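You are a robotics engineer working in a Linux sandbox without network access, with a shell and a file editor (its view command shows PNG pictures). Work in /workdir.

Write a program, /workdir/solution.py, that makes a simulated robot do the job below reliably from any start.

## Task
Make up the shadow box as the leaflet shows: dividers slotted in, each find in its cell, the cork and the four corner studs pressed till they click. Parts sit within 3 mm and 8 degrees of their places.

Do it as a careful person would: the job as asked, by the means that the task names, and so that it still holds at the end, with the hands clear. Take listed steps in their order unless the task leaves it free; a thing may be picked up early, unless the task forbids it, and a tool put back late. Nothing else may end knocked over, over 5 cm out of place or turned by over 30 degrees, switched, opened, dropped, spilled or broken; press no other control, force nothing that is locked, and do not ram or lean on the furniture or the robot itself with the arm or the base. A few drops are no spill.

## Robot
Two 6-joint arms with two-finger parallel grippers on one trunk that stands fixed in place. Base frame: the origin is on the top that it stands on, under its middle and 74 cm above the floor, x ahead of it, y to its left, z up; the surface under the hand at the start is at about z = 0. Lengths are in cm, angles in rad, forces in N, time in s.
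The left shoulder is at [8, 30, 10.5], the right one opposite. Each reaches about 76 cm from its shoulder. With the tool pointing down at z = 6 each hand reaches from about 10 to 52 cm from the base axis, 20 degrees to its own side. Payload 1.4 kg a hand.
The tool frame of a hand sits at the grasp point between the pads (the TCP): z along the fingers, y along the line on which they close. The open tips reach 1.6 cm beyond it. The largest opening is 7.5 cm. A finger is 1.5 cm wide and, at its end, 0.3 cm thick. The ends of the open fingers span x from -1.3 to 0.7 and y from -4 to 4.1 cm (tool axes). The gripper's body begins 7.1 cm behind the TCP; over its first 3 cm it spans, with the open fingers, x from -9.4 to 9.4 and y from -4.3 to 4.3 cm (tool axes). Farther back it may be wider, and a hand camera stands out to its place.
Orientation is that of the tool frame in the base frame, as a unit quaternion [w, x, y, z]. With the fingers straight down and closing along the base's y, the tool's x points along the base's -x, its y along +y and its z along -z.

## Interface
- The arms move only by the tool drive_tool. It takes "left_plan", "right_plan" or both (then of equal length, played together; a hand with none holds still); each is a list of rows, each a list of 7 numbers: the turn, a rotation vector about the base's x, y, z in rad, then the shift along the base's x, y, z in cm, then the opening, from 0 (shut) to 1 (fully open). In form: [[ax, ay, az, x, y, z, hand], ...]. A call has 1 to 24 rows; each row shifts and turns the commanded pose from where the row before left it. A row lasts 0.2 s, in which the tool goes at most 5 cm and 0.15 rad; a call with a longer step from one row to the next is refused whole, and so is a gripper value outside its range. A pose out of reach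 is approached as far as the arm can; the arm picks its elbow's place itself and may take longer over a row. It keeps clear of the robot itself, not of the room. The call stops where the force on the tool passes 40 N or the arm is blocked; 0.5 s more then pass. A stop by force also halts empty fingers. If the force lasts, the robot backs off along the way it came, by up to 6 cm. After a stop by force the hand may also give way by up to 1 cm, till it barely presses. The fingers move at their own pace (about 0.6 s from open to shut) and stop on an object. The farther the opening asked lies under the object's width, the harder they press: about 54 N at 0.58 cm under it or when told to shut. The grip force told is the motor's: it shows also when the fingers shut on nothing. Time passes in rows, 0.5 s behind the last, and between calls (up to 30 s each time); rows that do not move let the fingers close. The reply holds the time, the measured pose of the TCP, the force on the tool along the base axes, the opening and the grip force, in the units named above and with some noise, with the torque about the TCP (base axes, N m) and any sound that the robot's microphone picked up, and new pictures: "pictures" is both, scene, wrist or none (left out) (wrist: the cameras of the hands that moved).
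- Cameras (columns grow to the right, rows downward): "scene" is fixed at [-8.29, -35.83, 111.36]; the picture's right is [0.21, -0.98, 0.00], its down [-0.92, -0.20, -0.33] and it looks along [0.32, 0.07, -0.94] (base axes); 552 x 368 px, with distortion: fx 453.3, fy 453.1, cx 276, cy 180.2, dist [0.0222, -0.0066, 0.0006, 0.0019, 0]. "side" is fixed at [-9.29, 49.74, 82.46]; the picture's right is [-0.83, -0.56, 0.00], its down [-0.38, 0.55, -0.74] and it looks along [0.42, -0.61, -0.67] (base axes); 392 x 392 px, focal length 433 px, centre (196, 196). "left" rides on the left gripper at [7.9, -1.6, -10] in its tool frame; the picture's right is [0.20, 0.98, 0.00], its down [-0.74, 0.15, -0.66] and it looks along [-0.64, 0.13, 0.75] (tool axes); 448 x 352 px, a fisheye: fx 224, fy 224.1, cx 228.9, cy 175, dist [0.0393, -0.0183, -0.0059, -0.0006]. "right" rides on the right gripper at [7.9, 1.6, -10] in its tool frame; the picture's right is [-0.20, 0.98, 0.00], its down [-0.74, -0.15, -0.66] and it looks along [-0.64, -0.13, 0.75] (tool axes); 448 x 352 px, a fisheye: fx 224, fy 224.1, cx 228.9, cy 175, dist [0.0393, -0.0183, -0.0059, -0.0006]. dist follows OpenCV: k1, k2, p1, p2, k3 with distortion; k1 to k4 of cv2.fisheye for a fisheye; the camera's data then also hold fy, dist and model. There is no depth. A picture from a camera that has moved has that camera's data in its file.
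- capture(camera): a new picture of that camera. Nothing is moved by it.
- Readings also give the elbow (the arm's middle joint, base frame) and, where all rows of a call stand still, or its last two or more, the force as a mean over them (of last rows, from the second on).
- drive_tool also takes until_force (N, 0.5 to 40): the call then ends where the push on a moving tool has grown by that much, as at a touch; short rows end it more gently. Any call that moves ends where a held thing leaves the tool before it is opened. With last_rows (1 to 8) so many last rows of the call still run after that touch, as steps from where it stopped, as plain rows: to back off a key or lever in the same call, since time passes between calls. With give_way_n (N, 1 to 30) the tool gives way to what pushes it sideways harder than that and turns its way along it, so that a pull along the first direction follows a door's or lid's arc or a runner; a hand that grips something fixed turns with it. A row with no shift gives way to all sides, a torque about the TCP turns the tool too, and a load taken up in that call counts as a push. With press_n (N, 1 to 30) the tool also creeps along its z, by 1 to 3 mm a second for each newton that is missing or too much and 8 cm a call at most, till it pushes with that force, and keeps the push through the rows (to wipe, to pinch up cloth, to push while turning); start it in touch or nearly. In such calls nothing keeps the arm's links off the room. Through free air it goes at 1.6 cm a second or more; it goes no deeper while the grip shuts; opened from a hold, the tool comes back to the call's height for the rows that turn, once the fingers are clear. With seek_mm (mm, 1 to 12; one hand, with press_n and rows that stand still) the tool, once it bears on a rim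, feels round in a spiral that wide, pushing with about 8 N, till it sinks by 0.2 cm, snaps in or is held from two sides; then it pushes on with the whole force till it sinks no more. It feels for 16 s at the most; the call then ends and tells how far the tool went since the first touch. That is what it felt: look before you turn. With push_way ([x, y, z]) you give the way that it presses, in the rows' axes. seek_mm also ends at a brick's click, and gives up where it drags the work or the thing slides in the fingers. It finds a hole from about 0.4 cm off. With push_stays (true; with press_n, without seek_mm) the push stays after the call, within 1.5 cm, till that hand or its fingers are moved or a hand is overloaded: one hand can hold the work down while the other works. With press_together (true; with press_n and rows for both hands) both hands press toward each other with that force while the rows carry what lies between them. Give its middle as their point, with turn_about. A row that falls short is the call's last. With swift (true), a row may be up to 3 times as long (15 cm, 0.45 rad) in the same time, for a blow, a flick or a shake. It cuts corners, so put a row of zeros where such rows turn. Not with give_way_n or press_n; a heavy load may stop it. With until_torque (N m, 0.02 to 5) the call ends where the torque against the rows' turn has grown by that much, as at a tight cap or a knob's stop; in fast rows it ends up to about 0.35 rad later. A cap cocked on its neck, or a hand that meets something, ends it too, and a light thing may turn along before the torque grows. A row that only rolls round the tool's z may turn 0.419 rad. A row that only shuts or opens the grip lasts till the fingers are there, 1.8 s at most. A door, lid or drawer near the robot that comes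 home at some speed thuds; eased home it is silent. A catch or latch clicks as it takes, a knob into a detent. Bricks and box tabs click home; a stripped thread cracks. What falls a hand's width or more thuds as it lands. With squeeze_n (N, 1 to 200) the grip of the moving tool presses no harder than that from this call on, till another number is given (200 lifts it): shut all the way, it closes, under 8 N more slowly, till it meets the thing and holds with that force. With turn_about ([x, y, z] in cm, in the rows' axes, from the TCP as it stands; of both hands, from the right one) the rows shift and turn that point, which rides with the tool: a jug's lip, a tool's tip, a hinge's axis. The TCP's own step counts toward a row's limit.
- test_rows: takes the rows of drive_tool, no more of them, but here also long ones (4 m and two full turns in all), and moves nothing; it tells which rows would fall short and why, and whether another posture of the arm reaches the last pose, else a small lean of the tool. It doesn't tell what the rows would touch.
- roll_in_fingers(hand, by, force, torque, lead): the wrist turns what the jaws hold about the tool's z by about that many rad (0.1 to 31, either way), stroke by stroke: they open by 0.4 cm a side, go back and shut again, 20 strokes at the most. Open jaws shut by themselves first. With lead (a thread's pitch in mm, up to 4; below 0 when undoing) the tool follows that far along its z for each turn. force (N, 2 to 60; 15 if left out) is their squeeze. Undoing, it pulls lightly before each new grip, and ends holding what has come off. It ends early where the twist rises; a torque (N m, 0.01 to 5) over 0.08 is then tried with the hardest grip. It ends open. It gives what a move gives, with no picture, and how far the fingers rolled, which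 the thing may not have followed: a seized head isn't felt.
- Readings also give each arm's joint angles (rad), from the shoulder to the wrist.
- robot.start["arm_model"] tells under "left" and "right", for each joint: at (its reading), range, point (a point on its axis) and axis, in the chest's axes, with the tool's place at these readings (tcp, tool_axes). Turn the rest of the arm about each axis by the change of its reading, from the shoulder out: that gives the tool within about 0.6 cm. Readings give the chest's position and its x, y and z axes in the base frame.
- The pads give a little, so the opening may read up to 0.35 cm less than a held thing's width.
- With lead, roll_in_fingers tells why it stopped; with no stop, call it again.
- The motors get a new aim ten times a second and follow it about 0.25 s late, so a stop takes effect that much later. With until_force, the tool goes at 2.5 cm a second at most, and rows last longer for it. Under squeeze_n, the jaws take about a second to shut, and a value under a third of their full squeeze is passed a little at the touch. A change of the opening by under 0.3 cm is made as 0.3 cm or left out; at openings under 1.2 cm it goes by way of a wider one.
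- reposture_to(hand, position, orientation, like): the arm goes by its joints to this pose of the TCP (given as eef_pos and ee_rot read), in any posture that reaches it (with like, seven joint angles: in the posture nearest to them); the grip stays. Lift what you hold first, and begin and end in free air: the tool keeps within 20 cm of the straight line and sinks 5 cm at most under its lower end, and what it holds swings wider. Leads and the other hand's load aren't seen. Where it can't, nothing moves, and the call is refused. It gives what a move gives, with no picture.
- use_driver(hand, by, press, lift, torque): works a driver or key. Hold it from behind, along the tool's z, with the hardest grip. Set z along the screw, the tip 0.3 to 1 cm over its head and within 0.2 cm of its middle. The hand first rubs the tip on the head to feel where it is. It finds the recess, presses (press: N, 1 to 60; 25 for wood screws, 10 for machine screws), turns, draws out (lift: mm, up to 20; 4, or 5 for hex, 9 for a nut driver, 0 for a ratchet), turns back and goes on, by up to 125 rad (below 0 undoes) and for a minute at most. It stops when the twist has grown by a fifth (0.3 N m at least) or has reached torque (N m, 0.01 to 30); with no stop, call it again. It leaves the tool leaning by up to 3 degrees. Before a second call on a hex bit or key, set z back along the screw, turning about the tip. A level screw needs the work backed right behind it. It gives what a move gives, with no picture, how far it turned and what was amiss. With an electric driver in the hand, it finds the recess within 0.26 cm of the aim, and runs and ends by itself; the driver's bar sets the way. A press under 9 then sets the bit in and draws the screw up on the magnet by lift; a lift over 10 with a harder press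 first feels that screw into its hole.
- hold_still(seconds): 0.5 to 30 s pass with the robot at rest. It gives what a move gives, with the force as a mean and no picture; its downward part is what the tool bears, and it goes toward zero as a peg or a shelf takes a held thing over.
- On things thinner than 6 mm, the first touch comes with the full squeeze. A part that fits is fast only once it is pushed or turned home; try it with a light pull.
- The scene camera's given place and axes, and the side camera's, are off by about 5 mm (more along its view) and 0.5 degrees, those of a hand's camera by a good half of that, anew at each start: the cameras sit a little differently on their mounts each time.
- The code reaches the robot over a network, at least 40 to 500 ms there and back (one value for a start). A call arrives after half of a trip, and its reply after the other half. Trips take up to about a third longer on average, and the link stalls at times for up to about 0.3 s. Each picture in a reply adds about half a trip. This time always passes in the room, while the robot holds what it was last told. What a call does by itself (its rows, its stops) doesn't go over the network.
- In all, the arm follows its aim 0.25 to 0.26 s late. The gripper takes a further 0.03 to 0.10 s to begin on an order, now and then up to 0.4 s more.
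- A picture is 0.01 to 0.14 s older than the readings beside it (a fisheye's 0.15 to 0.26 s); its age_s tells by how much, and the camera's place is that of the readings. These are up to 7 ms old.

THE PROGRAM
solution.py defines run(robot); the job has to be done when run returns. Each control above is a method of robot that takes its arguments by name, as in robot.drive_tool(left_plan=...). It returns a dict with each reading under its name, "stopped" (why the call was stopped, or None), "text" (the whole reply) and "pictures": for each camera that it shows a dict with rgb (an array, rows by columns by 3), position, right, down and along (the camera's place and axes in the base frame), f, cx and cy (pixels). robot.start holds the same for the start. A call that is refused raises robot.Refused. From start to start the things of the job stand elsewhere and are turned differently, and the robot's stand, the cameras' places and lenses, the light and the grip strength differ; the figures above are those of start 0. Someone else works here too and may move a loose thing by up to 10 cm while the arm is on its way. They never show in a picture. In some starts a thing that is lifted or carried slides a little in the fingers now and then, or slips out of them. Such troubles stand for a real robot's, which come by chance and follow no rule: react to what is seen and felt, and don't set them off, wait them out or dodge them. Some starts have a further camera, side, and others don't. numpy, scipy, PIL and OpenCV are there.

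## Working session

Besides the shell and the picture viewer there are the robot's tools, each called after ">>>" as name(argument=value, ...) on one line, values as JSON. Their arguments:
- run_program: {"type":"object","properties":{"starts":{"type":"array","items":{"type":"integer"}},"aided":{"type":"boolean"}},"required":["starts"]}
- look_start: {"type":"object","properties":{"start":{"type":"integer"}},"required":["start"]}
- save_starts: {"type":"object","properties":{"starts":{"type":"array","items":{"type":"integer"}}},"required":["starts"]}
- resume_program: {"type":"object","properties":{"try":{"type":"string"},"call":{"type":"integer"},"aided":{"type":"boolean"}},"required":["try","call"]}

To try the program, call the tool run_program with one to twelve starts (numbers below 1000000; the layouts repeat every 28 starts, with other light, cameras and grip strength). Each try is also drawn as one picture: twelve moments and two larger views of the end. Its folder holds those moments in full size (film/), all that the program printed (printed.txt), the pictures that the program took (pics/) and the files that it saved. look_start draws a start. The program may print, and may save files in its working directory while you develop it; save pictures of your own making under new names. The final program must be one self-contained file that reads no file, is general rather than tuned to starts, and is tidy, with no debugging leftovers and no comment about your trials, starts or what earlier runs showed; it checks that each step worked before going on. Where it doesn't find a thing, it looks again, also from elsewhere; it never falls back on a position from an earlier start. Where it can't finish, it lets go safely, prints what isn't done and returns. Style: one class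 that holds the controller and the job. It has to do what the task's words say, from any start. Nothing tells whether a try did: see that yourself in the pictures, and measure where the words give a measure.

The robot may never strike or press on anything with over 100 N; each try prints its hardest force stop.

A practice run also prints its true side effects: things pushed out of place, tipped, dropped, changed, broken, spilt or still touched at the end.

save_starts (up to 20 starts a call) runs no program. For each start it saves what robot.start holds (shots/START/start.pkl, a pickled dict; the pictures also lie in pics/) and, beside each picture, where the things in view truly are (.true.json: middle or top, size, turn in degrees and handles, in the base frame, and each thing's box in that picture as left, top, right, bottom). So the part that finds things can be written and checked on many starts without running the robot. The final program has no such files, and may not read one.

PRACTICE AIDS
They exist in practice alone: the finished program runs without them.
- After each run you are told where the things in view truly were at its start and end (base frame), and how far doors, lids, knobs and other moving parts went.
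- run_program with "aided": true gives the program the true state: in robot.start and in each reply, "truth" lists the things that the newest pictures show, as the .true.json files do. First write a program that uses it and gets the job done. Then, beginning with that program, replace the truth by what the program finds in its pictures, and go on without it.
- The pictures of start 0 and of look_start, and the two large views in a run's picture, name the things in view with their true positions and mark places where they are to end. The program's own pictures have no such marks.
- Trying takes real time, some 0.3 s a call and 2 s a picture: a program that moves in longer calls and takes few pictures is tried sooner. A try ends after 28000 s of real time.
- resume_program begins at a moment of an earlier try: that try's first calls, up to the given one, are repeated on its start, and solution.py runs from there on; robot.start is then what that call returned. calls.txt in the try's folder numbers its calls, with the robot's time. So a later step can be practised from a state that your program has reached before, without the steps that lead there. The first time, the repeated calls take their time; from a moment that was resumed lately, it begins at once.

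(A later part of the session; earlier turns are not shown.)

```bash
cd /workdir; cat src/q_put.py; cat src/p_pick.py
```

```text
    # ---- putting in

    def match_held(self, view, spread, steps):
        """The held part's best fit in a picture, starting from each [shift, turn] about the spot where it is pinched."""
        held, kind = self.held, self.held.part.kind
        eye = inverse(self.mount(held.hand))
        expected, tool = eye @ held.pose, inverse(held.pose)
        brightness = np.median(sample(view.image, project(view.lens, apply(expected, kind.face))[None]))
        bare = Record(image=view.image * np.float32(np.clip(60 / (brightness + 1), 1, 3)), tones=view.tones, lens=view.lens,
                      clear=np.full_like(view.clear, 255))
        fingers = [(fingers_model(held.width - 0.1), eye)]
        pinch = flat_pose(*apply(tool, (0, 0, 1))[:2], np.arctan2(-tool[0, 1], tool[1, 1]), kind.band[1] - 0.4)

        def moved(step):
            return nudged(pinch, step) @ inverse(pinch)

        _, J = linearised(lambda step: offset(np.eye(4), moved(step)), np.zeros(6))
        spread = J @ np.diag(np.array(spread) ** 2) @ J.T
        fits = [fit(bare, kind.solid, expected, spread, (2.5, 2, 1.5, 1.5), expected @ moved(step), fingers) for step in steps]
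        for found in fits:
            found.shift = norm(offset(expected @ pinch, found.pose @ pinch)[:3])
            found.merit = found.share * (0.4 + 0.6 * looks_like(kind, bare, found.pose)) - 0.1 * found.shift
        return max(fits, key=lambda each: each.merit)

    def fit_held(self, view):
        """Correct the held part's pose in the tool's axes by a picture, also where it has slid in the fingers."""
        held, kind = self.held, self.held.part.kind
        yaw = 0.01 if kind.period == np.pi else 0.04 if kind.period else 1e-4
        found = self.match_held(view, [0.2, 0.03, 0.01, 0.006, 0.012, yaw], [(x, 0, 0, 0, 0, 0) for x in np.linspace(-0.5, 0.5, 9)])
        if found.shift > 0.22 or found.merit < 0.6:
            steps = [(x, 0, z, 0, pitch / kind.radius, 0) for x in np.linspace(-0.9, 0.9, 7) for z in (0.3, 0.1, -0.1, -0.35, -0.6)
                     for pitch in ((-0.3, 0, 0.3) if kind.racked else (0,))]
            slid = self.match_held(view, [0.4, 0.03, 0.3, 0.01, 0.15 if kind.racked else 0.04, yaw], steps)
            if slid.merit > max(0.6, found.merit + (0.15 if found.shift < 0.22 else -0.05)) and max(slid.shift, found.shift) > 0.22:
                found, held.doubt = slid, 0.3
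        if found.merit > min(0.6, 0.35 + found.shift / 3):
            held.pose = self.mount(held.hand) @ found.pose
            if kind.pressed and found.shift > 0.6:
                held.taps = len(TAPS)  # too near the pads' edge to be pressed; it has to be taken anew

    def sight_box(self, view):
        """The box's pose as this picture shows it, even if it was moved; None where it doesn't show."""
        def fitted(shift, turn):
            others = [(part.kind.solid, inverse(view.camera) @ part.pose) for part in self.parts
                      if part.seat is None and part.pose is not None and shift < 1]
            if self.held:
                others.append((self.held.part.kind.solid, inverse(self.mount(view.hand)) @ self.held.pose))
            self.covariance[BOX_STATE, BOX_STATE] += np.diag([shift, shift, turn, 0]) ** 2
            return self.fit_box(view, others)

        found = fitted(0.05, 0.003)
        if found.share < 0.76:
            covariance = self.covariance.copy()
            elsewhere = fitted(4, 0.1)
            if elsewhere.good and elsewhere.share > found.share + 0.08:
                self.learn([elsewhere.clue])
                view.camera = self.camera(view.hand, view.q)
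                found = fitted(0.2, 0.02)
            else:
                self.covariance = covariance
        if not found.good:
            return None
        self.learn([found.clue])
        view.camera = self.camera(view.hand, view.q)
        return view.camera @ found.pose

    def find_box_again(self, hand):
        """Look for the box from other places. Tells whether it was found."""
        for q in self.box_views(hand, 4):
            view = self.look_from(hand, q)
            if view and self.sight_box(view) is not None:
                return True
        return False

    def stance_with_load(self, where):
        """The best way for the hand to stand with the held part at this pose, or None."""
        return self.stance(self.held.hand, self.held.part, where, Record(width=self.held.width, pose=inverse(self.held.pose)))

    def deliver(self, goal):
        """Carry the held part to its goal in the box, put it in and let go. Tells whether it is in."""
        held, hand, kind = self.held, self.held.hand, self.held.part.kind
        for _ in range(8):
            expected = self.box()
            stance = self.stance_with_load(expected @ goal) if self.holding() and held.taps < len(TAPS) else None
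            if stance is None:
                return False
            view = self.hover(hand, stance)
            if view is None or not self.holding():
                continue
            held.seat, held.opening, held.box = goal @ stance.spin, stance.opening, self.sight_box(view)
            if held.box is None and not self.find_box_again(hand):
                return False
            if held.box is not None and norm(offset(expected @ held.seat, self.box() @ held.seat)[:2]) < 1.5:
                self.fit_held(view)
                if self.insert() or self.clicked:
                    self.let_go(stance.opening)
                    held.part.seat, held.part.home = goal, bool(self.clicked) or not kind.pressed
                    return True
                self.ease(hand)
                self.rise(hand)
                if kind.racked:
                    self.square_up()
                if norm(offset(expected, self.box())[:2]) > 1.5:
                    held.taps = 0
                elif not kind.racked or held.taps > 2:
                    self.shun(hand, stance, 2)
                    return False
        return False

    def tool_at(self, height, aside=(0, 0)):
        """The tool's pose with the held part this high over its seat, and aside of it along the fingers' width and across."""
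        T = self.held.box @ self.held.seat @ inverse(self.held.pose)
        return shifted(T, apply(flat_pose(0, 0, yaw_of(T)), (*aside, height)))

    def miss(self):
        """How far the held part lies from its seat, in the seat's axes."""
        return offset(self.held.box @ self.held.seat, self.tool(self.held.hand) @ self.held.pose)

    def look_closely(self):
        """Measure the box and the held part anew. Returns how much that changes the tool's goal."""
        view, before = self.look(self.held.hand), self.tool_at(0)
        self.held.box = self.sight_box(view)
        if self.held.box is None or not self.holding():
            return np.inf
        self.fit_held(view)
        return norm(offset(before, self.tool_at(0))[:3])

    def lower_to(self, height, aside):
        return self.glide(self.held.hand, self.tool_at(max(height - self.held.doubt, -0.45), aside), step=0.3, still=1)

    def insert(self):
        """Let the held part down into its seat, tapping round it where it doesn't go in. Tells whether it is in."""
        held, hand, kind = self.held, self.held.hand, self.held.part.kind
        depth, lever = kind.entry - held.seat[2, 3], kind.radius * kind.racked
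        for _ in range(3):
            change = self.look_closely() if self.settle(hand, self.tool_at(depth + 0.45 + held.doubt), 0.3, lever) else np.inf
            if change > 1.5:
                return False
            if change < 0.3:
                break
        shallow = depth < 0.3  # only sight tells whether a part is in so shallow a seat
        while held.taps < len(TAPS):
            aside, slack, went_in = TAPS[held.taps] * (2 if kind.pressed else 1), 0.015 * held.taps, False
            held.taps += 1
            if not (self.settle(hand, self.tool_at(depth + 0.3 + held.doubt, aside), kind.play, lever)
                    and self.lower_to(depth - 0.75, aside)):
                return False
            entered, height = depth - (0.33 if kind.racked else 0.28 if kind.pressed else min(0.15, depth / 2)), self.miss()[2]
            if kind.racked and (height > depth - 0.55 or self.reply[hand + "_force"][2] > 3):
                self.lower_to(depth - 0.4, aside)
                self.wiggle(0.25 + slack)
                self.lower_to(depth - 0.75, aside)
                entered = np.clip(height - 0.2, depth - 0.62, entered)
            elif (slack or shallow) and height > entered and not self.clicked:
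                self.wiggle(0.25 + slack)
            touch, excess = self.tool(hand), self.miss()[2] - entered - slack
            if excess > (0.35 if shallow else 0.18 if kind.pressed else 0) and not self.clicked:
                self.bear_on(self.miss()[2] - depth)
            elif kind.pressed:
                self.press(touch, hard=excess < 0)
                if self.clicked is not None:
                    return self.fasten(touch)
                went_in = excess < 0 and self.miss()[2] > -0.6
                if not went_in and self.tool(hand)[2, 3] < touch[2, 3] - 0.2:
                    held.taps = len(TAPS)  # it has slid in the fingers and has to be taken anew
            else:
                went_in = self.work_in(aside, 0.2 + slack + held.doubt + 0.25 * shallow, min(0.5, depth / 4))
                if kind.racked or (went_in and not shallow and norm(self.miss()[:2]) < 0.45):
                    return went_in
                self.ease(hand)
            if self.look_closely() > 1.5:
                return False
            if went_in and norm(self.miss()[:2]) < (0.5 if kind.pressed else 0.14 + slack if shallow else 0.3):
                return not kind.pressed or self.fasten(touch)
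        return False

    def work_in(self, aside, enough, enough_if_firm):
        """Push the held part down till it stops, and wiggle it where that is too soon. Tells whether it got low enough."""
        for push in (3, 5, 7):
            before = np.inf
            while 0.05 < self.miss()[2] < before - 0.45:
                before = self.miss()[2]
                if not self.glide(self.held.hand, self.tool_at(max(before - 0.8, -0.45), aside), push, step=0.5, still=1):
                    return False
            stop = self.miss()[2]
            if stop > enough and push < 7:
                self.wiggle(0.3)
            if self.miss()[2] < enough or (push == 3 and stop - 0.07 < self.miss()[2] < enough_if_firm):
                return True
        return False

    def wiggle(self, radius):
        """Circle the held part round where it is aimed at, and turn it to and fro unless it is round."""
        hand, twist = self.held.hand, 0.06 * radius * (self.held.part.kind.period > 1)
        centre, place = self.aim[hand], pose(self.aim[hand][:3, 3])
        circling = [place @ flat_pose(radius * np.cos(angle), radius * np.sin(angle), twist * np.sin(1.5 * angle)) @ inverse(place) @ centre
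                    for angle in np.linspace(0, 4 * np.pi, 19)]
        self.drive(hand, [*circling, centre], still=1)

    def bear_on(self, excess):
        """Correct a slid part's pose along the camera's line of sight, as it touches what it seems to lie above by excess."""
        held = self.held
        if abs(excess) < 3 * held.doubt:
            sight = (inverse(held.pose) @ self.mount(held.hand))[:3, 3]
            held.pose, held.doubt = held.pose @ pose(-excess * sight / sight[2]), 0.0

    def press(self, touch, hard=True):
        """Press the held part on from the tool's pose at the first touch, harder and harder till it clicks, then only lightly."""
        hand, T = self.held.hand, raised(touch, -0.3)
        for push in (6, 12, 18, 21.5, 25, 29) if hard else (6, 12, 18):
            if self.clicked or not self.glide(hand, T, push, step=0.6, still=1):
                break
        self.glide(hand, T, 1, step=0.8)

    def fasten(self, touch):
        """Open the fingers round a pressed part; while it isn't home then, grip it anew where it stands and press again."""
        hand = self.held.hand
        for higher in (0.2, 0.3, 0.1, None):
            self.drive(hand, grip=self.held.opening, still=2)
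            if self.clicked or higher is None or not self.settle(hand, raised(touch, higher), 0.1, upright=1):
                return True
            self.drive(hand, grip=0, still=2)
            self.press(raised(touch, higher))

    def ease(self, hand):
        """Take back the push on the tool."""
        self.glide(hand, self.tool(hand), step=1.5)

    def let_go(self, opening):
        """Ease the push, open the fingers and leave upward. Returns where the part was left."""
        hand = self.held.hand
        self.ease(hand)
        where = self.tool(hand) @ self.held.pose
        self.drive(hand, grip=opening, still=1)
        self.held = None
        self.rise(hand, step=1.0, still=1, picture=True)
        return where

    def over_table(self, target=None):
        """Take the held part over the target, then over one free spot after another. Yields its pose there, the stance and a view."""
        held, hand = self.held, self.held.hand
        spots, here = self.free_spots(held.part), self.tool(hand) @ held.pose
        strain = (norm(spots - SHOULDER[hand][:2], axis=1) - 33) ** 2 / 4 + norm(spots - here[:2, 3], axis=1)
        turns = np.arange(0, held.part.kind.period + 0.01, np.pi / 4)
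        for where in [target] * (target is not None) + [flat_pose(*spots[i], yaw) for i in np.argsort(strain)[:40:2] for yaw in turns]:
            stance = self.stance_with_load(where)
            view = stance and self.hover(hand, stance)
            if not self.holding():
                return
            if view:
                yield where @ stance.spin, stance, view

    def square_up(self):
        """Press the held divider on the table, which turns it back where it has pivoted in the fingers, and feel how high it is held."""
        hand = self.held.hand
        for where, _, _ in self.over_table():
            T = where @ inverse(self.held.pose)
            pressed = self.settle(hand, raised(T, 2.0), 0.3) and self.glide(hand, T, 13, step=0.4, still=2)
            self.ease(hand)
            height = self.feel_table(hand, T) if pressed else None
            self.rise(hand)
            if height is not None:
                self.held.doubt = 0.4
                return self.bear_on(height)

    def set_down(self, target=None):
        """Set the held part down on the table, at the target or else at a free spot. Tells whether it stands there."""
        held, hand = self.held, self.held.hand
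        for where, stance, view in self.over_table(target):
            self.fit_held(view)
            if self.feel_table(hand, where @ inverse(held.pose)) is not None:
                held.part.pose = levelled(self.let_go(stance.opening))
                return True
            self.rise(hand)
        return False

    # ---- picking up

    def hover(self, hand, stance, grip=None):
        """Go above a stance and take a picture; None where the arm doesn't get there."""
        self.park(OTHER[hand])
        view = self.look_from(hand, self.angles_for(hand, shifted(stance.low, stance.lift)), grip, stance.way_in)
        if view is None and (self.held is None or self.holding()):
            self.shun(hand, stance, UNREACHABLE)
        return view

    def shun(self, hand, stance, price):
        """Make a stance that didn't work, and those like it, dearer."""
        self.shunned.append((hand, stance.ends[0], price))

    def approach(self, parts):
        """Plan the next move for one of these parts and go above it. Returns the plan with a picture, or None."""
        for _ in range(10):
            plan = self.plan_for(parts)
            if plan is None:
                break
            plan.view = self.hover(plan.hand, plan.pick, plan.pick.opening)
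            if plan.view:
                return plan
        return None

    def sight(self, part, view):
        """Check in a near view that a part and its neighbours stand where they were seen. Tells whether the part does."""
        seen = False
        for each in self.parts:
            if each.pose is not None and norm(each.pose[:2, 3] - part.pose[:2, 3]) < (7 if each.kind.radius < 3 else 0.1):
                found = self.measure(each, view, each.pose, 2.0, np.pi if each.kind.radius < 3 else 0.08)
                twins = [other.pose for other in self.parts if other.kind is each.kind and other is not each and other.pose is not None]
                if found.rating > FOUND and all(norm(twin[:2, 3] - found.place[:2, 3]) > 1 for twin in twins):
                    each.pose = levelled(found.place, found.place[2, 3] if each.kind.racked else each.pose[2, 3])
                    seen |= each is part
        return seen

    def feel_table(self, hand, T):
        """Let the fingers or what they hold down on the table, expected at tool pose T. Returns how much higher it lies, or None."""
        if not self.settle(hand, raised(T, 1.1), 0.3):
            return None
        for depth in (0.55, 1.0, 1.45):
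            moved = self.glide(hand, raised(T, -depth), step=0.5, still=1, picture=True)
            height, borne = self.tool(hand)[2, 3] - T[2, 3], self.reply[hand + "_force"][2] > 2
            if height + depth > (0.3 if borne or depth > 1 else 0.85) or not moved:
                return height if moved or height < 0.3 else None
        return None

    def rise(self, hand, lead=(0, 0), **options):
        """Go up, and aside by lead, till the fingers and what they hold are clear of what lies on the table."""
        T, height = shifted(self.tool(hand), (*lead, 0)), CARRY_HEIGHT
        lowest = (T @ self.held.pose)[2, 3] if self.held else apply(T, TIP_CORNERS)[:, 2].min()
        while lowest < height and joint_margin(self.angles_for(hand, raised(T, height - lowest))) < 0.01:
            T = shifted(T, np.r_[SHOULDER[hand][:2] - T[:2, 3], 0] * 0.01)
            height -= 0.05
        options = {"step": 1.6, **options}
        if lowest >= height or self.glide(hand, raised(T, height - lowest), **options):
            return True
        away = T[:2, 3] - min([(0, 0), *[SHOULDER[side][:2] for side in HANDS]], key=lambda foot: norm(T[:2, 3] - foot))
        return not self.reply["stopped"] and self.glide(hand, shifted(T, (*away * 2.5 / norm(away), height - lowest)), **options)

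    def pick_up(self, plan):
        """From above the plan's part, take it in the fingers and lift it. Tells whether it is held."""
        hand, part, kind, planned = plan.hand, plan.part, plan.part.kind, plan.part.pose
        if not self.sight(part, plan.view):
            self.shun(hand, plan.pick, 1)
            self.look_again(part, plan.view)
            return False
        where = part.pose = min((part.pose @ spin for spin in kind.spins), key=lambda T: abs(offset(planned, T)[5]))
        if self.gap_to_things(apply(where @ plan.grip, finger_cloud(plan.pick.opening)), part).min() < 0.1 - 0.1 * self.in_box(where) \
                or (abs(offset(planned, where)) > (1.5, 1.5, 1, 1, 1, 0.2)).any():
            return False
        where = self.straddle(plan, where)
        if where is not None and self.settle(hand, where @ plan.grip, 0.1, upright=1) and self.close_on(plan, where):
            part.pose = None
            self.rise(hand, plan.pick.lift[:2], step=0.9 if kind.racked else 1.6, still=1, picture=True)
            if self.holding():
                self.fit_held(self.look(hand))
            return self.holding()
        self.shun(hand, plan.pick, 2)
        self.drive(hand, grip=plan.pick.opening)
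        self.rise(hand, plan.pick.lift[:2])
        return False

    def straddle(self, plan, where):
        """Bring the open fingers down beside a part seen at this pose. Returns its pose as felt and seen there, or None."""
        hand, part, kind = plan.hand, plan.part, plan.part.kind
        by_touch = not kind.racked and not self.in_box(where)
        if by_touch:
            height = self.feel_table(hand, raised(where @ plan.grip, -kind.band[0]))
            if height is None:
                return None
            sight = plan.view.camera[:3, 3] - where[:3, 3]
            where = shifted(where, height * sight / sight[2])
        elif not self.settle(hand, raised(where @ plan.grip, 0.3), 0.15):
            return None
        found = self.measure(part, self.look(hand), where, 0.6 + 0.4 * by_touch, 0.05, 0.02 if by_touch else 0.1)
        if found.rating > GLIMPSED:
            where = levelled(found.place, (where if by_touch else found.place)[2, 3])
        between = abs(offset(self.tool(hand), where @ plan.grip)[1]) < (plan.pick.opening - plan.width) / 2 + 0.25
        return where if between and (found.rating > GLIMPSED or by_touch) else None

    def close_on(self, plan, where):
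        """Shut the fingers on a part at this pose. Tells whether they hold something of its width."""
        hand, kind = plan.hand, plan.part.kind
        self.drive(hand, grip=0, still=2, squeeze_n=200 if kind.pressed or kind.racked else 25)
        ideal = inverse(plan.grip)
        shift = (inverse(self.tool(hand)) @ where)[:3, 3] - ideal[:3, 3]
        self.held = Record(part=plan.part, hand=hand, width=plan.width, pose=shifted(ideal, shift * (1, 0, 1)), doubt=0.0, taps=0)
        self.clicked = None
        if not self.holding():
            self.held = None
        return self.held is not None

    def holding(self):
        width, opening = self.held.width, self.reply[self.held.hand + "_opening"]
        return max(0.1, width - 0.55) < opening < width + 0.3

    def lose(self):
        """Give up the part in the fingers, which has slipped out, and look for it below them."""
        hand, part = self.held.hand, self.held.part
        part.pose, self.held = levelled(self.tool(hand) @ self.held.pose), None
        self.rise(hand)
        self.drive(hand, grip=FULL_OPENING, still=2, squeeze_n=200, picture=True)
        self.look_again(part, self.look(hand))

    def look_again(self, part, view):
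        """Find a part that isn't where it was expected: in this view, then in new ones round that place."""
        expected = part.pose
        if self.search([part], [view], expected) < FOUND and not self.search([part], [view, *self.sweep(expected)], expected):
            self.mirages.append((part.kind, expected[:2, 3]))
            self.search([part], self.views)

    def look_everywhere(self):
        """Picture the table anew and look for all parts whose place isn't known."""
        self.views = self.sweep() or self.views
        self.take_stock(self.views)
```

```bash
cd /workdir; cat src/e_things.py; cat src/n_find.py
```

```text
# ------------------------------------------------------------------------------------------ the things

FLOOR, RIM = 0.66, 3.14
BOX_LENGTH, BOX_WIDTH, INNER_LENGTH, INNER_WIDTH = 12.9, 7.2, 11.8, 6.1  # all from the middle
CORNER_PINS = [(i * 12.35, j * 6.65) for i, j in ((-1, -1), (-1, 1), (1, 1), (1, -1))]


def cell(column, row):
    """The middle of a cell; columns count from the leaflet's left, row 1 is the far one and -1 the near one."""
    return (column - 1.5) * 6, row * 3.15


def box_model():
    cones, blocks, lines = [], [], []

    def post(place, radius, bottom, top, rounded=False):
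        cones.append((*place, radius, radius, bottom, top - rounded * radius * 0.6))
        lines.extend([circle(*place, radius, bottom, 0.4), circle(*place, radius * (0.7 if rounded else 1), top, 0.4)])

    def block(place, a, b, bottom, top):
        blocks.append((*place, a, b, bottom, top))
        lines.append(block_edges(*blocks[-1]))

    for place in (cell(0, 1), cell(3, -1)):
        post(place, 0.28, FLOOR, 2.52, rounded=True)
    for place in (cell(0, -1), cell(3, 1)):
        post(place, 0.79, FLOOR, 2.13)
        post(place, 0.285, 2.13, 4.1, rounded=True)
    post(cell(2, 1), 1.43, FLOOR, 1.29)
    lines.append(circle(*cell(2, 1), 1.06, 1.29, 0.4))
    post(cell(2, -1), 1.05, FLOOR, 1.56)
    post(cell(2, -1), 0.52, 1.56, 2.96, rounded=True)
    block(cell(1, 1), 0.79, 1.49, FLOOR, 2.31)
    block(cell(1, 1), 0.27, 0.77, 2.31, 2.78)
    block(cell(1, -1), 1.48, 2.59, FLOOR, 2.46)
    lines.append(rectangle(*cell(1, -1), 1.14, 2.26, 2.46))
    cones += [(*place, 0.17, 0.17, RIM, 3.7) for place in CORNER_PINS]
    lines.append(rectangle(0, 0, BOX_LENGTH, BOX_WIDTH, RIM))
    for side in (-1, 1):
        blocks += [(side * 12.35, 0, 0.55, BOX_WIDTH, 0, RIM), (0, side * 6.65, BOX_LENGTH, 0.55, 0, RIM)]
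        for x in (-9, -3, 3, 9):
            lines += [rectangle(x * 1.004, side * 3.19, 2.68, 2.87, FLOOR, 0.75),
                      line((x - 2.5, side * INNER_WIDTH, RIM), (x + 2.5, side * INNER_WIDTH, RIM), 0.6)]
        for other in (-1, 1):
            x, y = side * INNER_LENGTH, side * INNER_WIDTH
            lines += [line((x, other * 0.5, RIM), (x, other * 5.8, RIM), 0.6),
                      line((x, other * 0.23, 1), (x, other * 0.23, RIM), 0.7)]
            lines += [line((slot + other * 0.23, y, 1), (slot + other * 0.23, y, RIM), 0.7) for slot in (-6, 0, 6)]
    return model(cones, blocks, lines)


def open_fingers_model():
    """The outline of the fully open fingers as a hand's camera sees them, in the tool's axes."""
    lines = []
    for side in (-1, 1):
        outer, knee, shoulder, back, middle, root, tip, tip_end = (
            (x, side * (FULL_OPENING / 2 + y), z) for x, y, z in
            ((0.63, 0.298, 1.3), (0.66, 0.731, -1.25), (0.678, 2.192, -4.8), (-0.504, -0.018, 1.5),
             (-3.264, 0.097, -1.6), (-5.355, 0.249, -4), (0.522, 0, 1.6), (0.522, 0.12, 1.6)))
        lines += [line(outer, knee, 0.3), line(knee, shoulder), line(back, middle), line(middle, root, 0.7),
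                  line(tip, tip_end, 0.04)]
    return model(lines=lines)


def fingers_model(opening):
    """The fingers and the front of the gripper's body as blocks, in the tool's axes."""
    levels, backs, thicknesses = np.array(FINGER_SECTIONS)[::-1].T
    blocks = [(-4.3, 0, 5.1, 4.3, -11, -6.5)]
    for z in np.arange(TIP, -6.5, -0.45):
        back, thickness = np.interp(z - 0.3, levels, backs), np.interp(z - 0.3, levels, thicknesses)
        blocks += [((0.66 + back) / 2, side * (opening + thickness) / 2, (0.66 - back) / 2, thickness / 2, z - 0.45, z)
                   for side in (-1, 1)]
    return model(blocks=blocks)


def rack_model():
    clips = [(i * 4, y + j * 0.53, 0.78, 0.27, PLATE, 1.2) for i in (-1, 1) for j in (-1, 1) for y in (-6.75, -2.25, 2.25, 6.75)]
    return model(blocks=[(0, 0, RACK_WIDTH, RACK_LENGTH, 0, PLATE), *clips])


def divider_model(half_length, notches, from_top):
    """A strip that stands on its edge along x, notched to half its height."""
    open_side, whole_side, middle = (2.55, 0.03, 1.27) if from_top else (0.03, 2.55, 1.3)
    ends = [-half_length, *[x + side * 0.26 for x in notches for side in (-1, 1)], half_length]
    corners, blocks = [], [(0, 0, half_length, 0.205, *sorted((whole_side, middle)))]
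    for a, b in zip(ends[::2], ends[1::2]):
        corners += [(a, middle), (a, open_side), (b, open_side), (b, middle)]
        blocks.append(((a + b) / 2, 0, (b - a) / 2, 0.205, 0.03, 2.55))
    corners[0], corners[-1] = (-half_length, whole_side), (half_length, whole_side)
    lines = []
    for (x, z), (next_x, next_z) in zip(corners, corners[1:] + corners[:1]):
        lines += [line((x, y, z), (next_x, y, next_z), 0.7 if z == next_z else 0.25) for y in (-0.205, 0.205)]
        lines.append(line((x, -0.16, z), (x, 0.16, z), 0.05))
    return model(blocks=blocks, lines=lines)


def disc_model(radius):
    return turned_model([(radius, radius, 0.03, 0.77)], [(radius, 0.03), (radius, 0.77), (0.36, 0.77)])


def cog_model(teeth, radius, half_tooth):
    tooth = [(radius - 0.23, -half_tooth), (radius, -half_tooth), (radius, half_tooth), (radius - 0.23, half_tooth)]
    corners = [corner for k in range(teeth) for corner in tooth @ flat_pose(0, 0, -2 * np.pi * (k + 0.7) / teeth)[:2, :2]]
    return model([(0, 0, radius - 0.05, radius - 0.05, 0, 0.78)], lines=[outline(corners, 0.78, 1), circle(0, 0, 0.36, 0.78, 0.22)])


def domino_model():
    pips = [circle(i * 0.55, j * 1.1 + i * 0.55, 0.165, 0.86) for i in (-1, 0, 1) for j in (-1, 1)]
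    block = (0, 0, 1.085, 2.18, 0.03, 0.86)
    return model(blocks=[block], lines=[block_edges(*block, 0.3), *pips])


def mask_model():
    """The mask with its hair toward y: the strokes of its outline, ears, face, brows, eyes, nose, hair and mouth."""
    strokes = [[(0, 2.22), (0.34, 2.01), (0.69, 1.68), (0.95, 1.16), (1.1, 0.51), (1.08, -0.49), (1.03, -0.97),
                (0.82, -1.44), (0.52, -1.87), (0, -2.21)],
               [(1.27, 0.08), (1.45, -0.19), (1.47, -0.52), (1.28, -0.92), (1.1, -0.98)],
               [(0.54, 1.5), (0.71, 0.91), (0.79, 0.36), (0.78, -0.89), (0.6, -1.39), (0.43, -1.77)],
               [(0, -0.06), (0.35, 0.33), (0.72, 0.33)], [(0.17, -0.2), (0.52, -0.13), (0.7, 0)],
               [(0.13, -0.3), (0.13, -0.87), (0.24, -1.13), (0, -1.25)], [(0, 0.55), (0.37, 0.9), (0.6, 0.89)],
               [(0, 1.52), (0.55, 1.62)], [(0, -1.52), (0.3, -1.57), (0, -1.77)]]
    lines = [outline(np.multiply(stroke, (side, 1)), 0.88, 0.22, closed=False) for stroke in strokes for side in (-1, 1)]
    return model([(0, y, 0.8, 0.8, 0, 0.87) for y in (-1.45, 1.45)],
                 [(0, 0, 1.12, 1.4, 0, 0.87), (0, -0.42, 1.5, 0.45, 0, 0.87)], lines, drawn=True)


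PLATE, RACK_LENGTH, RACK_WIDTH = 0.5, 8.5, 5.5
FEET = model([(0, 0, 5, 5, 0, 4)], [(6, y, 3.6, 10.1, 0, 0.2) for y in (-30, 30)])  # of the mast and the arms
BOX, RACK, OPEN_FINGERS = box_model(), rack_model(), open_fingers_model()
SPOOL = turned_model([(1.17, 1.17, 0, 0.33), (1.14, 1.14, 0.33, 2.47), (1.17, 1.17, 2.47, 2.8)],
                     [(1.17, 0), (1.17, 2.47), (1.17, 2.8), (0.355, 2.8)])
BOTTLE = turned_model([(0.98, 0.98, 0, 2.05), (0.776, 0.776, 2.05, 2.75), (0.837, 0.837, 2.75, 3.03)],
                      [(0.98, 0), (0.776, 2.31), (0.837, 3.03), (0.574, 3.04)])
CORK = turned_model([(0.38, 0.6, 0, 0.4), (0.7, 0.78, 0.4, 1.4)], [(0.38, 0), (0.7, 0.4), (0.78, 1.4)])
THIMBLE = turned_model([(0.96, 0.6, 0, 2.14)], [(0.96, 0), (0.605, 2.14)])
STUD = turned_model([(0.62, 0.62, 0, 0.56)], [(0.62, 0)], dome=(0.62, 0.56, 0.42))


def kind_of(name, solid, colours, goals, entry, band, holds, period=0.0, pressed=False, play=0.1, bright=False):
    """A kind of part.

    Its colour, as (warmth, greenness), lies between a pale and a strong one; a bright part is lighter than the table.
    Its goals are its bottom's poses in the box. It meets what takes it at the height entry, where it may be off by play.
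    The fingers take it by the band between two heights, at one of its holds (width, x, y, the tool's yaw).
    Its period is the least turn that leaves it as it was; a round part has none.
    """
    width = holds[0][0]
    height = sum(solid.dome[1:]) if solid.dome else solid.lines[:, 2].max()
    steps = np.arange(-90, 91) * 0.15
    plane = np.stack(np.meshgrid(steps, steps[70:111], [0]), -1).reshape(-1, 3)
    tall = (0, 0, 0, 0, -9, 9)
    gap = distance_to(model(solid.cones + tall, solid.blocks + tall), plane)
    spins = [flat_pose(0, 0, turn) for turn in np.arange(0, 2 * np.pi - 0.01, period or 15 * DEG)]
    return Record(name=name, solid=solid, colours=np.array(colours), goals=goals, entry=entry, band=band, holds=holds, period=period,
                  spins=spins, pressed=pressed, play=play, bright=bright, racked=width < 1, height=height,
                  radius=norm(plane[gap < 0.1], axis=1).max(), face=plane[gap < -min(0.3, 0.35 * width)] + (0, 0, height),
                  around=plane[(gap > 0.35) & (gap < 0.8), :2])


def in_cell(column, row, z):
    return [flat_pose(*cell(column, row), 0, z)]


def across(width, teeth=np.inf):
    """The one hold of a round part; on a cog it puts two teeth against each finger."""
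    return [(width, 0, 0, 2 * np.pi * 0.2 / teeth + np.pi / 2)]


WOOD = (0.4, 0.07), (0.6, 0.09)
KINDS = [  # in the leaflet's order
    kind_of("long divider", divider_model(12.13, (-6, 0, 6), True), WOOD, [flat_pose(0, 0, 0, FLOOR)], RIM, (1.3, 2.55),
            [(0.4, -4.2, 0, 0), (0.4, 1.6, 0, 0)], np.pi, play=0.05),
    kind_of("short divider", divider_model(6.41, (0,), False), WOOD, [flat_pose(x, 0, np.pi / 2, FLOOR) for x in (-6, 0, 6)],
            RIM, (1.3, 2.55), [(0.4, -2.2, 0, 0), (0.4, 1.6, 0, 0)], np.pi, play=0.05),
    kind_of("bottle", BOTTLE, ((-0.35, -0.07), (-1.3, -0.11)), in_cell(2, 1, FLOOR), 1.29, (1.0, 2.0), across(2.0), play=0.05),
    kind_of("teal spool", SPOOL, ((-0.7, 0.34), (-1.05, 0.51)), in_cell(3, -1, FLOOR), 2.52, (1.5, 2.8), across(2.35)),
    kind_of("red spool", SPOOL, ((0.8, -0.37), (1.25, -0.54)), in_cell(0, 1, FLOOR), 2.52, (1.5, 2.8), across(2.35)),
    kind_of("cork", CORK, ((0.62, 0.12), (0.8, 0.12)), in_cell(2, 1, FLOOR + 2.6), FLOOR + 3.1, (0.7, 1.4), across(1.6), pressed=True),
    kind_of("large bead", disc_model(1.46), ((0.5, -0.02), (1.5, 0.11)), in_cell(0, -1, 2.13), 4.1, (0.1, 0.8), across(3.0)),
    kind_of("large cog", cog_model(14, 1.66, 0.18), ((0.5, 0.14), (1.0, 0.29)), in_cell(3, 1, 2.13), 4.1, (0.1, 0.8),
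            across(3.35, 14), 2 * np.pi / 14),
    kind_of("small bead", disc_model(1.0), ((0.0, 0.28), (0.12, 0.55)), in_cell(0, -1, 2.93), 4.1, (0.15, 0.8), across(2.1)),
    kind_of("small cog", cog_model(10, 1.12, 0.16), ((-0.08, 0.01), (0.0, 0.02)), in_cell(3, 1, 2.93), 4.1, (0.15, 0.8),
            across(2.25, 10), 2 * np.pi / 10, bright=True),
    kind_of("thimble", THIMBLE, ((-0.08, 0.02), (0.06, 0.04)), in_cell(2, -1, 1.56), 2.96, (0.3, 1.1), across(1.75)),
    kind_of("domino", domino_model(), ((-0.07, 0.02), (0.18, 0.04)), in_cell(1, -1, 2.2), 2.42, (0.35, 0.9),
            [(2.2, 0, 0, np.pi / 2), (4.4, 0, 0, 0)], np.pi, bright=True),
    kind_of("mask", mask_model(), ((0.05, 0.01), (0.24, 0.02)), in_cell(1, 1, 2.31), 2.78, (0.1, 0.9),
            [(3.1, 0, -0.37, -np.pi / 2), (3.1, 0, -0.37, np.pi / 2), (4.5, 0, 0, 0), (4.5, 0, 0, np.pi)], 2 * np.pi),
    kind_of("corner stud", STUD, ((0.5, 0.17), (1.35, 0.38)), [flat_pose(*pin, 0, RIM) for pin in CORNER_PINS], 3.7, (0.15, 0.6),
            across(1.25), pressed=True)]
LEANS = np.array([0, 10, -10, 20, -20, 30, -30, 38, -38, 45]) * DEG
CELL_POINTS = np.array([(x, y, 2) for x in np.linspace(-12, 12, 7) for y in (-6, 0, 6)])
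PAD = np.array([(x, 0, z) for z in np.arange(TIP, -1.3, -0.05) for x in np.arange(0.63, -3, -0.05)
                if x > np.interp(z, (-1.25, TIP), (-3.0, -0.5))])


def hold_pose(kind, hold, lean, aside=0.0):
    """The tool's pose in a part's axes: the fingers' lowest corner at the foot of its band, the pads' middle aside from the hold."""
    T = tool_pose((0, 0, 0), 0, lean)
    pad = apply(T, PAD)
    lift = kind.band[0] - pad[:, 2].min()
    touching = pad[pad[:, 2] + lift < min(kind.band[1], kind.band[0] + 0.8)]
    return flat_pose(*hold[1:]) @ shifted(T, (aside - touching[:, 0].mean(), 0, lift))


def grips_of(kind):
    """All ways to grip a part, the handiest first; each has a width, a price and the tool's pose in the part's axes."""
    grips = [Record(width=hold[0], pose=hold_pose(kind, hold, lean, aside),
                    price=4 * lean ** 2 + 4 * abs(aside) + 1.5 * (hold[0] > kind.holds[0][0]))
             for hold in kind.holds for lean in LEANS for aside in ((0,) if kind.racked or lean > 0.55 else (0, 0.55, -0.55))]
    return sorted(grips, key=lambda grip: grip.price)


GRIPS = {kind.name: grips_of(kind) for kind in KINDS}
LEAFLET_WIDTH, LEAFLET_HEIGHT, LEAFLET_LEAN = 21.0, 28.0, 30 * DEG  # half the width; the height along its slope


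def leaflet_gap(points):
    """The distance of points from the leaflet and its stand; its foot lies along y and it leans toward x."""
    x, y, z = points.T
    sin, cos = np.sin(LEAFLET_LEAN), np.cos(LEAFLET_LEAN)
    gaps = np.stack([np.maximum(z * sin - x * cos, x - 22), abs(y) - LEAFLET_WIDTH, z - LEAFLET_HEIGHT * cos])
    return norm(np.maximum(gaps, 0), axis=0) + np.minimum(gaps.max(0), 0)


    # ---- finding the parts

    def open_table(self, spots, margin):
        """Which spots (x, y) lie on the table, at least margin from its edge, the box, the leaflet and the robot."""
        points = np.c_[spots.reshape(-1, 2), np.zeros(spots.size // 2)]
        in_box = abs(apply(inverse(self.box()), points)[:, :2]) - (BOX_LENGTH, BOX_WIDTH)
        gaps = [norm(np.maximum(in_box, 0), axis=1) + np.minimum(in_box.max(1), 0), leaflet_gap(apply(inverse(self.leaflet), points)),
                *[distance - points[:, :2] @ (x, y) for x, y, distance in self.table], distance_to(FEET, points + (0, 0, 0.1))]
        return (np.min(gaps, 0) > margin).reshape(spots.shape[:-1])

    def ground(self, kind, where):
        """The height of what a part stands on there: the rack's plate or the table."""
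        on_rack = distance_to(RACK, apply(inverse(self.rack) @ levelled(where, 0.25), kind.face * (1, 1, 0)))
        return PLATE * (kind.racked and np.mean(on_rack < 0) > 0.25)

    def others_in(self, view, but=None):
        """The models that may hide something in a view, with their poses in the camera's axes."""
        return [(solid, inverse(view.camera) @ where) for solid, where in self.obstacles(but) if solid is not RACK and solid is not FEET]

    def measure(self, part, view, where, reach, turn, height_spread=0.15):
        """Fit a part that stands within reach of a pose, turned by up to turn. The rating goes from 0 to 1."""
        kind, expected = part.kind, inverse(view.camera) @ where
        others = [(solid, T) for solid, T in self.others_in(view, part)
                  if 1 < norm(T[:3, 3] - expected[:3, 3]) < solid.reach + kind.radius + 6]
        turn = min(turn, kind.period / 2)
        turns = np.linspace(-turn, turn, 2 * round(turn * kind.radius / 0.2) + 1)
        spread = [0.5, 0.5, height_spread, 0.008, 0.008, 0.1 if kind.period else 1e-4]
        starts = scan(view, kind.solid, expected, reach, turns if len(turns) > 1 else [0], 0.15, others)[:3]
        if kind.racked and norm(expected[:3, 3]) < 23:
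            starts += [start @ pose((x, 0, 0)) for start in starts[:1] for x in np.linspace(-0.75, 0.75, 10)]

        def rated(start):
            found = fit(view, kind.solid, start, spread, (2.5, 2, 2, 1.5), others=others)
            found.rating, found.place = found.share * looks_like(kind, view, found.pose), view.camera @ found.pose
            if not kind.racked and not self.in_box(where):
                found.rating *= stands_on_table(kind, view, found.pose, others)
            return found

        best = max(map(rated, starts), key=lambda found: found.rating, default=Record(rating=0.0, place=where))
        if kind.radius > 10 and best.rating:  # it looks alike from notch to notch
            rival = max((rated(best.pose @ pose((x, 0, 0))) for x in (-6, 6)), key=lambda found: found.rating * found.count)
            if rival.rating * rival.count > 1.15 * best.rating * best.count:
                return rival
        return best

    def sights_of(self, kind, where, views):
        """The views that show a part at this pose, the best first."""
        points = apply(where, np.c_[kind.around[::7], kind.around[::7, 0] * 0 + kind.height / 2])
        rated = [(self.shows(view.camera, view, points).mean() ** 2 / norm(view.camera[:3, 3] - where[:3, 3]), view) for view in views]
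        return [view for merit, view in sorted(rated, key=lambda pair: -pair[0]) if merit > 0.003]

    def rate_candidate(self, part, where, views):
        """The rating and the pose of a part near this pose, by the views that show it best."""
        kind = part.kind
        where = levelled(where, self.ground(kind, where))
        found = [self.measure(part, view, where, 1.2 + kind.radius / 8, np.pi if kind.radius < 3 else 0.05)
                 for view in self.sights_of(kind, where, views)[:3]]
        if not found:
            return 0.0, where
        best = max(found, key=lambda each: each.rating)
        agreeing = sum(each.rating for each in found if norm(each.place[:2, 3] - best.place[:2, 3]) < 1)
        return (best.rating + agreeing / len(found)) / 2 * (1.6 if kind.solid.drawn else 1), levelled(best.place, where[2, 3])

    def assign(self, parts, rated):
        """Put the parts at the best of the rated poses that are free. Returns the least of their ratings."""
        ratings = []
        for part in parts:
            part.pose = None
        for rating, where in sorted(rated, key=lambda pair: -pair[0]):
            body = apply(where, parts[0].kind.face * (1, 1, 0.5))
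            if len(ratings) < len(parts) and rating > GLIMPSED and np.mean(self.gap_to_things(body) < 0.2) < 0.15:
                parts[len(ratings)].pose = where
                ratings.append(rating)
        return ratings[-1] if len(ratings) == len(parts) else 0.0

    def search(self, parts, views, centre=None):
        """Look for these parts of one kind in the views, round a place or all over. Returns the least rating."""
        kind = parts[0].kind
        if centre is None:
            grid = np.stack(np.meshgrid(np.arange(-12, 76, 0.3), np.arange(-86, 86, 0.3), indexing="ij"), -1)
        else:
            steps = np.arange(-13 - kind.radius, 13 + kind.radius, 0.3)
            grid = np.stack(np.meshgrid(steps, steps, indexing="ij"), -1) + centre[:2, 3]
        allowed = self.open_table(grid, 0)
        for wrong_kind, spot in self.mirages:
            allowed &= (wrong_kind is not kind) | (norm(grid - spot, axis=2) > 1.5)
        tried, rated, least = [], [], 0.0
        for some in [views] + [views[i::4] for i in range(4) if len(views) > max(i, 1)]:
            for where in find_candidates(kind, some, grid, allowed, 2 * len(parts) + 3):
                if all(norm(where[:2, 3] - other[:2, 3]) > 1 for other in tried):
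                    tried.append(where)
                    self.assign(parts, [])
                    rated.append(self.rate_candidate(parts[0], where, views))
                    least = self.assign(parts, rated)
                    if least > 0.72 and len(tried) > 2 * len(parts) - 1:
                        return least
            if least > 0.62:
                break
        return least

    def take_stock(self, views):
        """Find every loose part whose place isn't known."""
        for kind in sorted(KINDS, key=lambda each: -each.radius):
            wanted = [part for part in self.parts if part.kind is kind and self.place_of(part) is None]
            if wanted:
                self.search(wanted, views)
```

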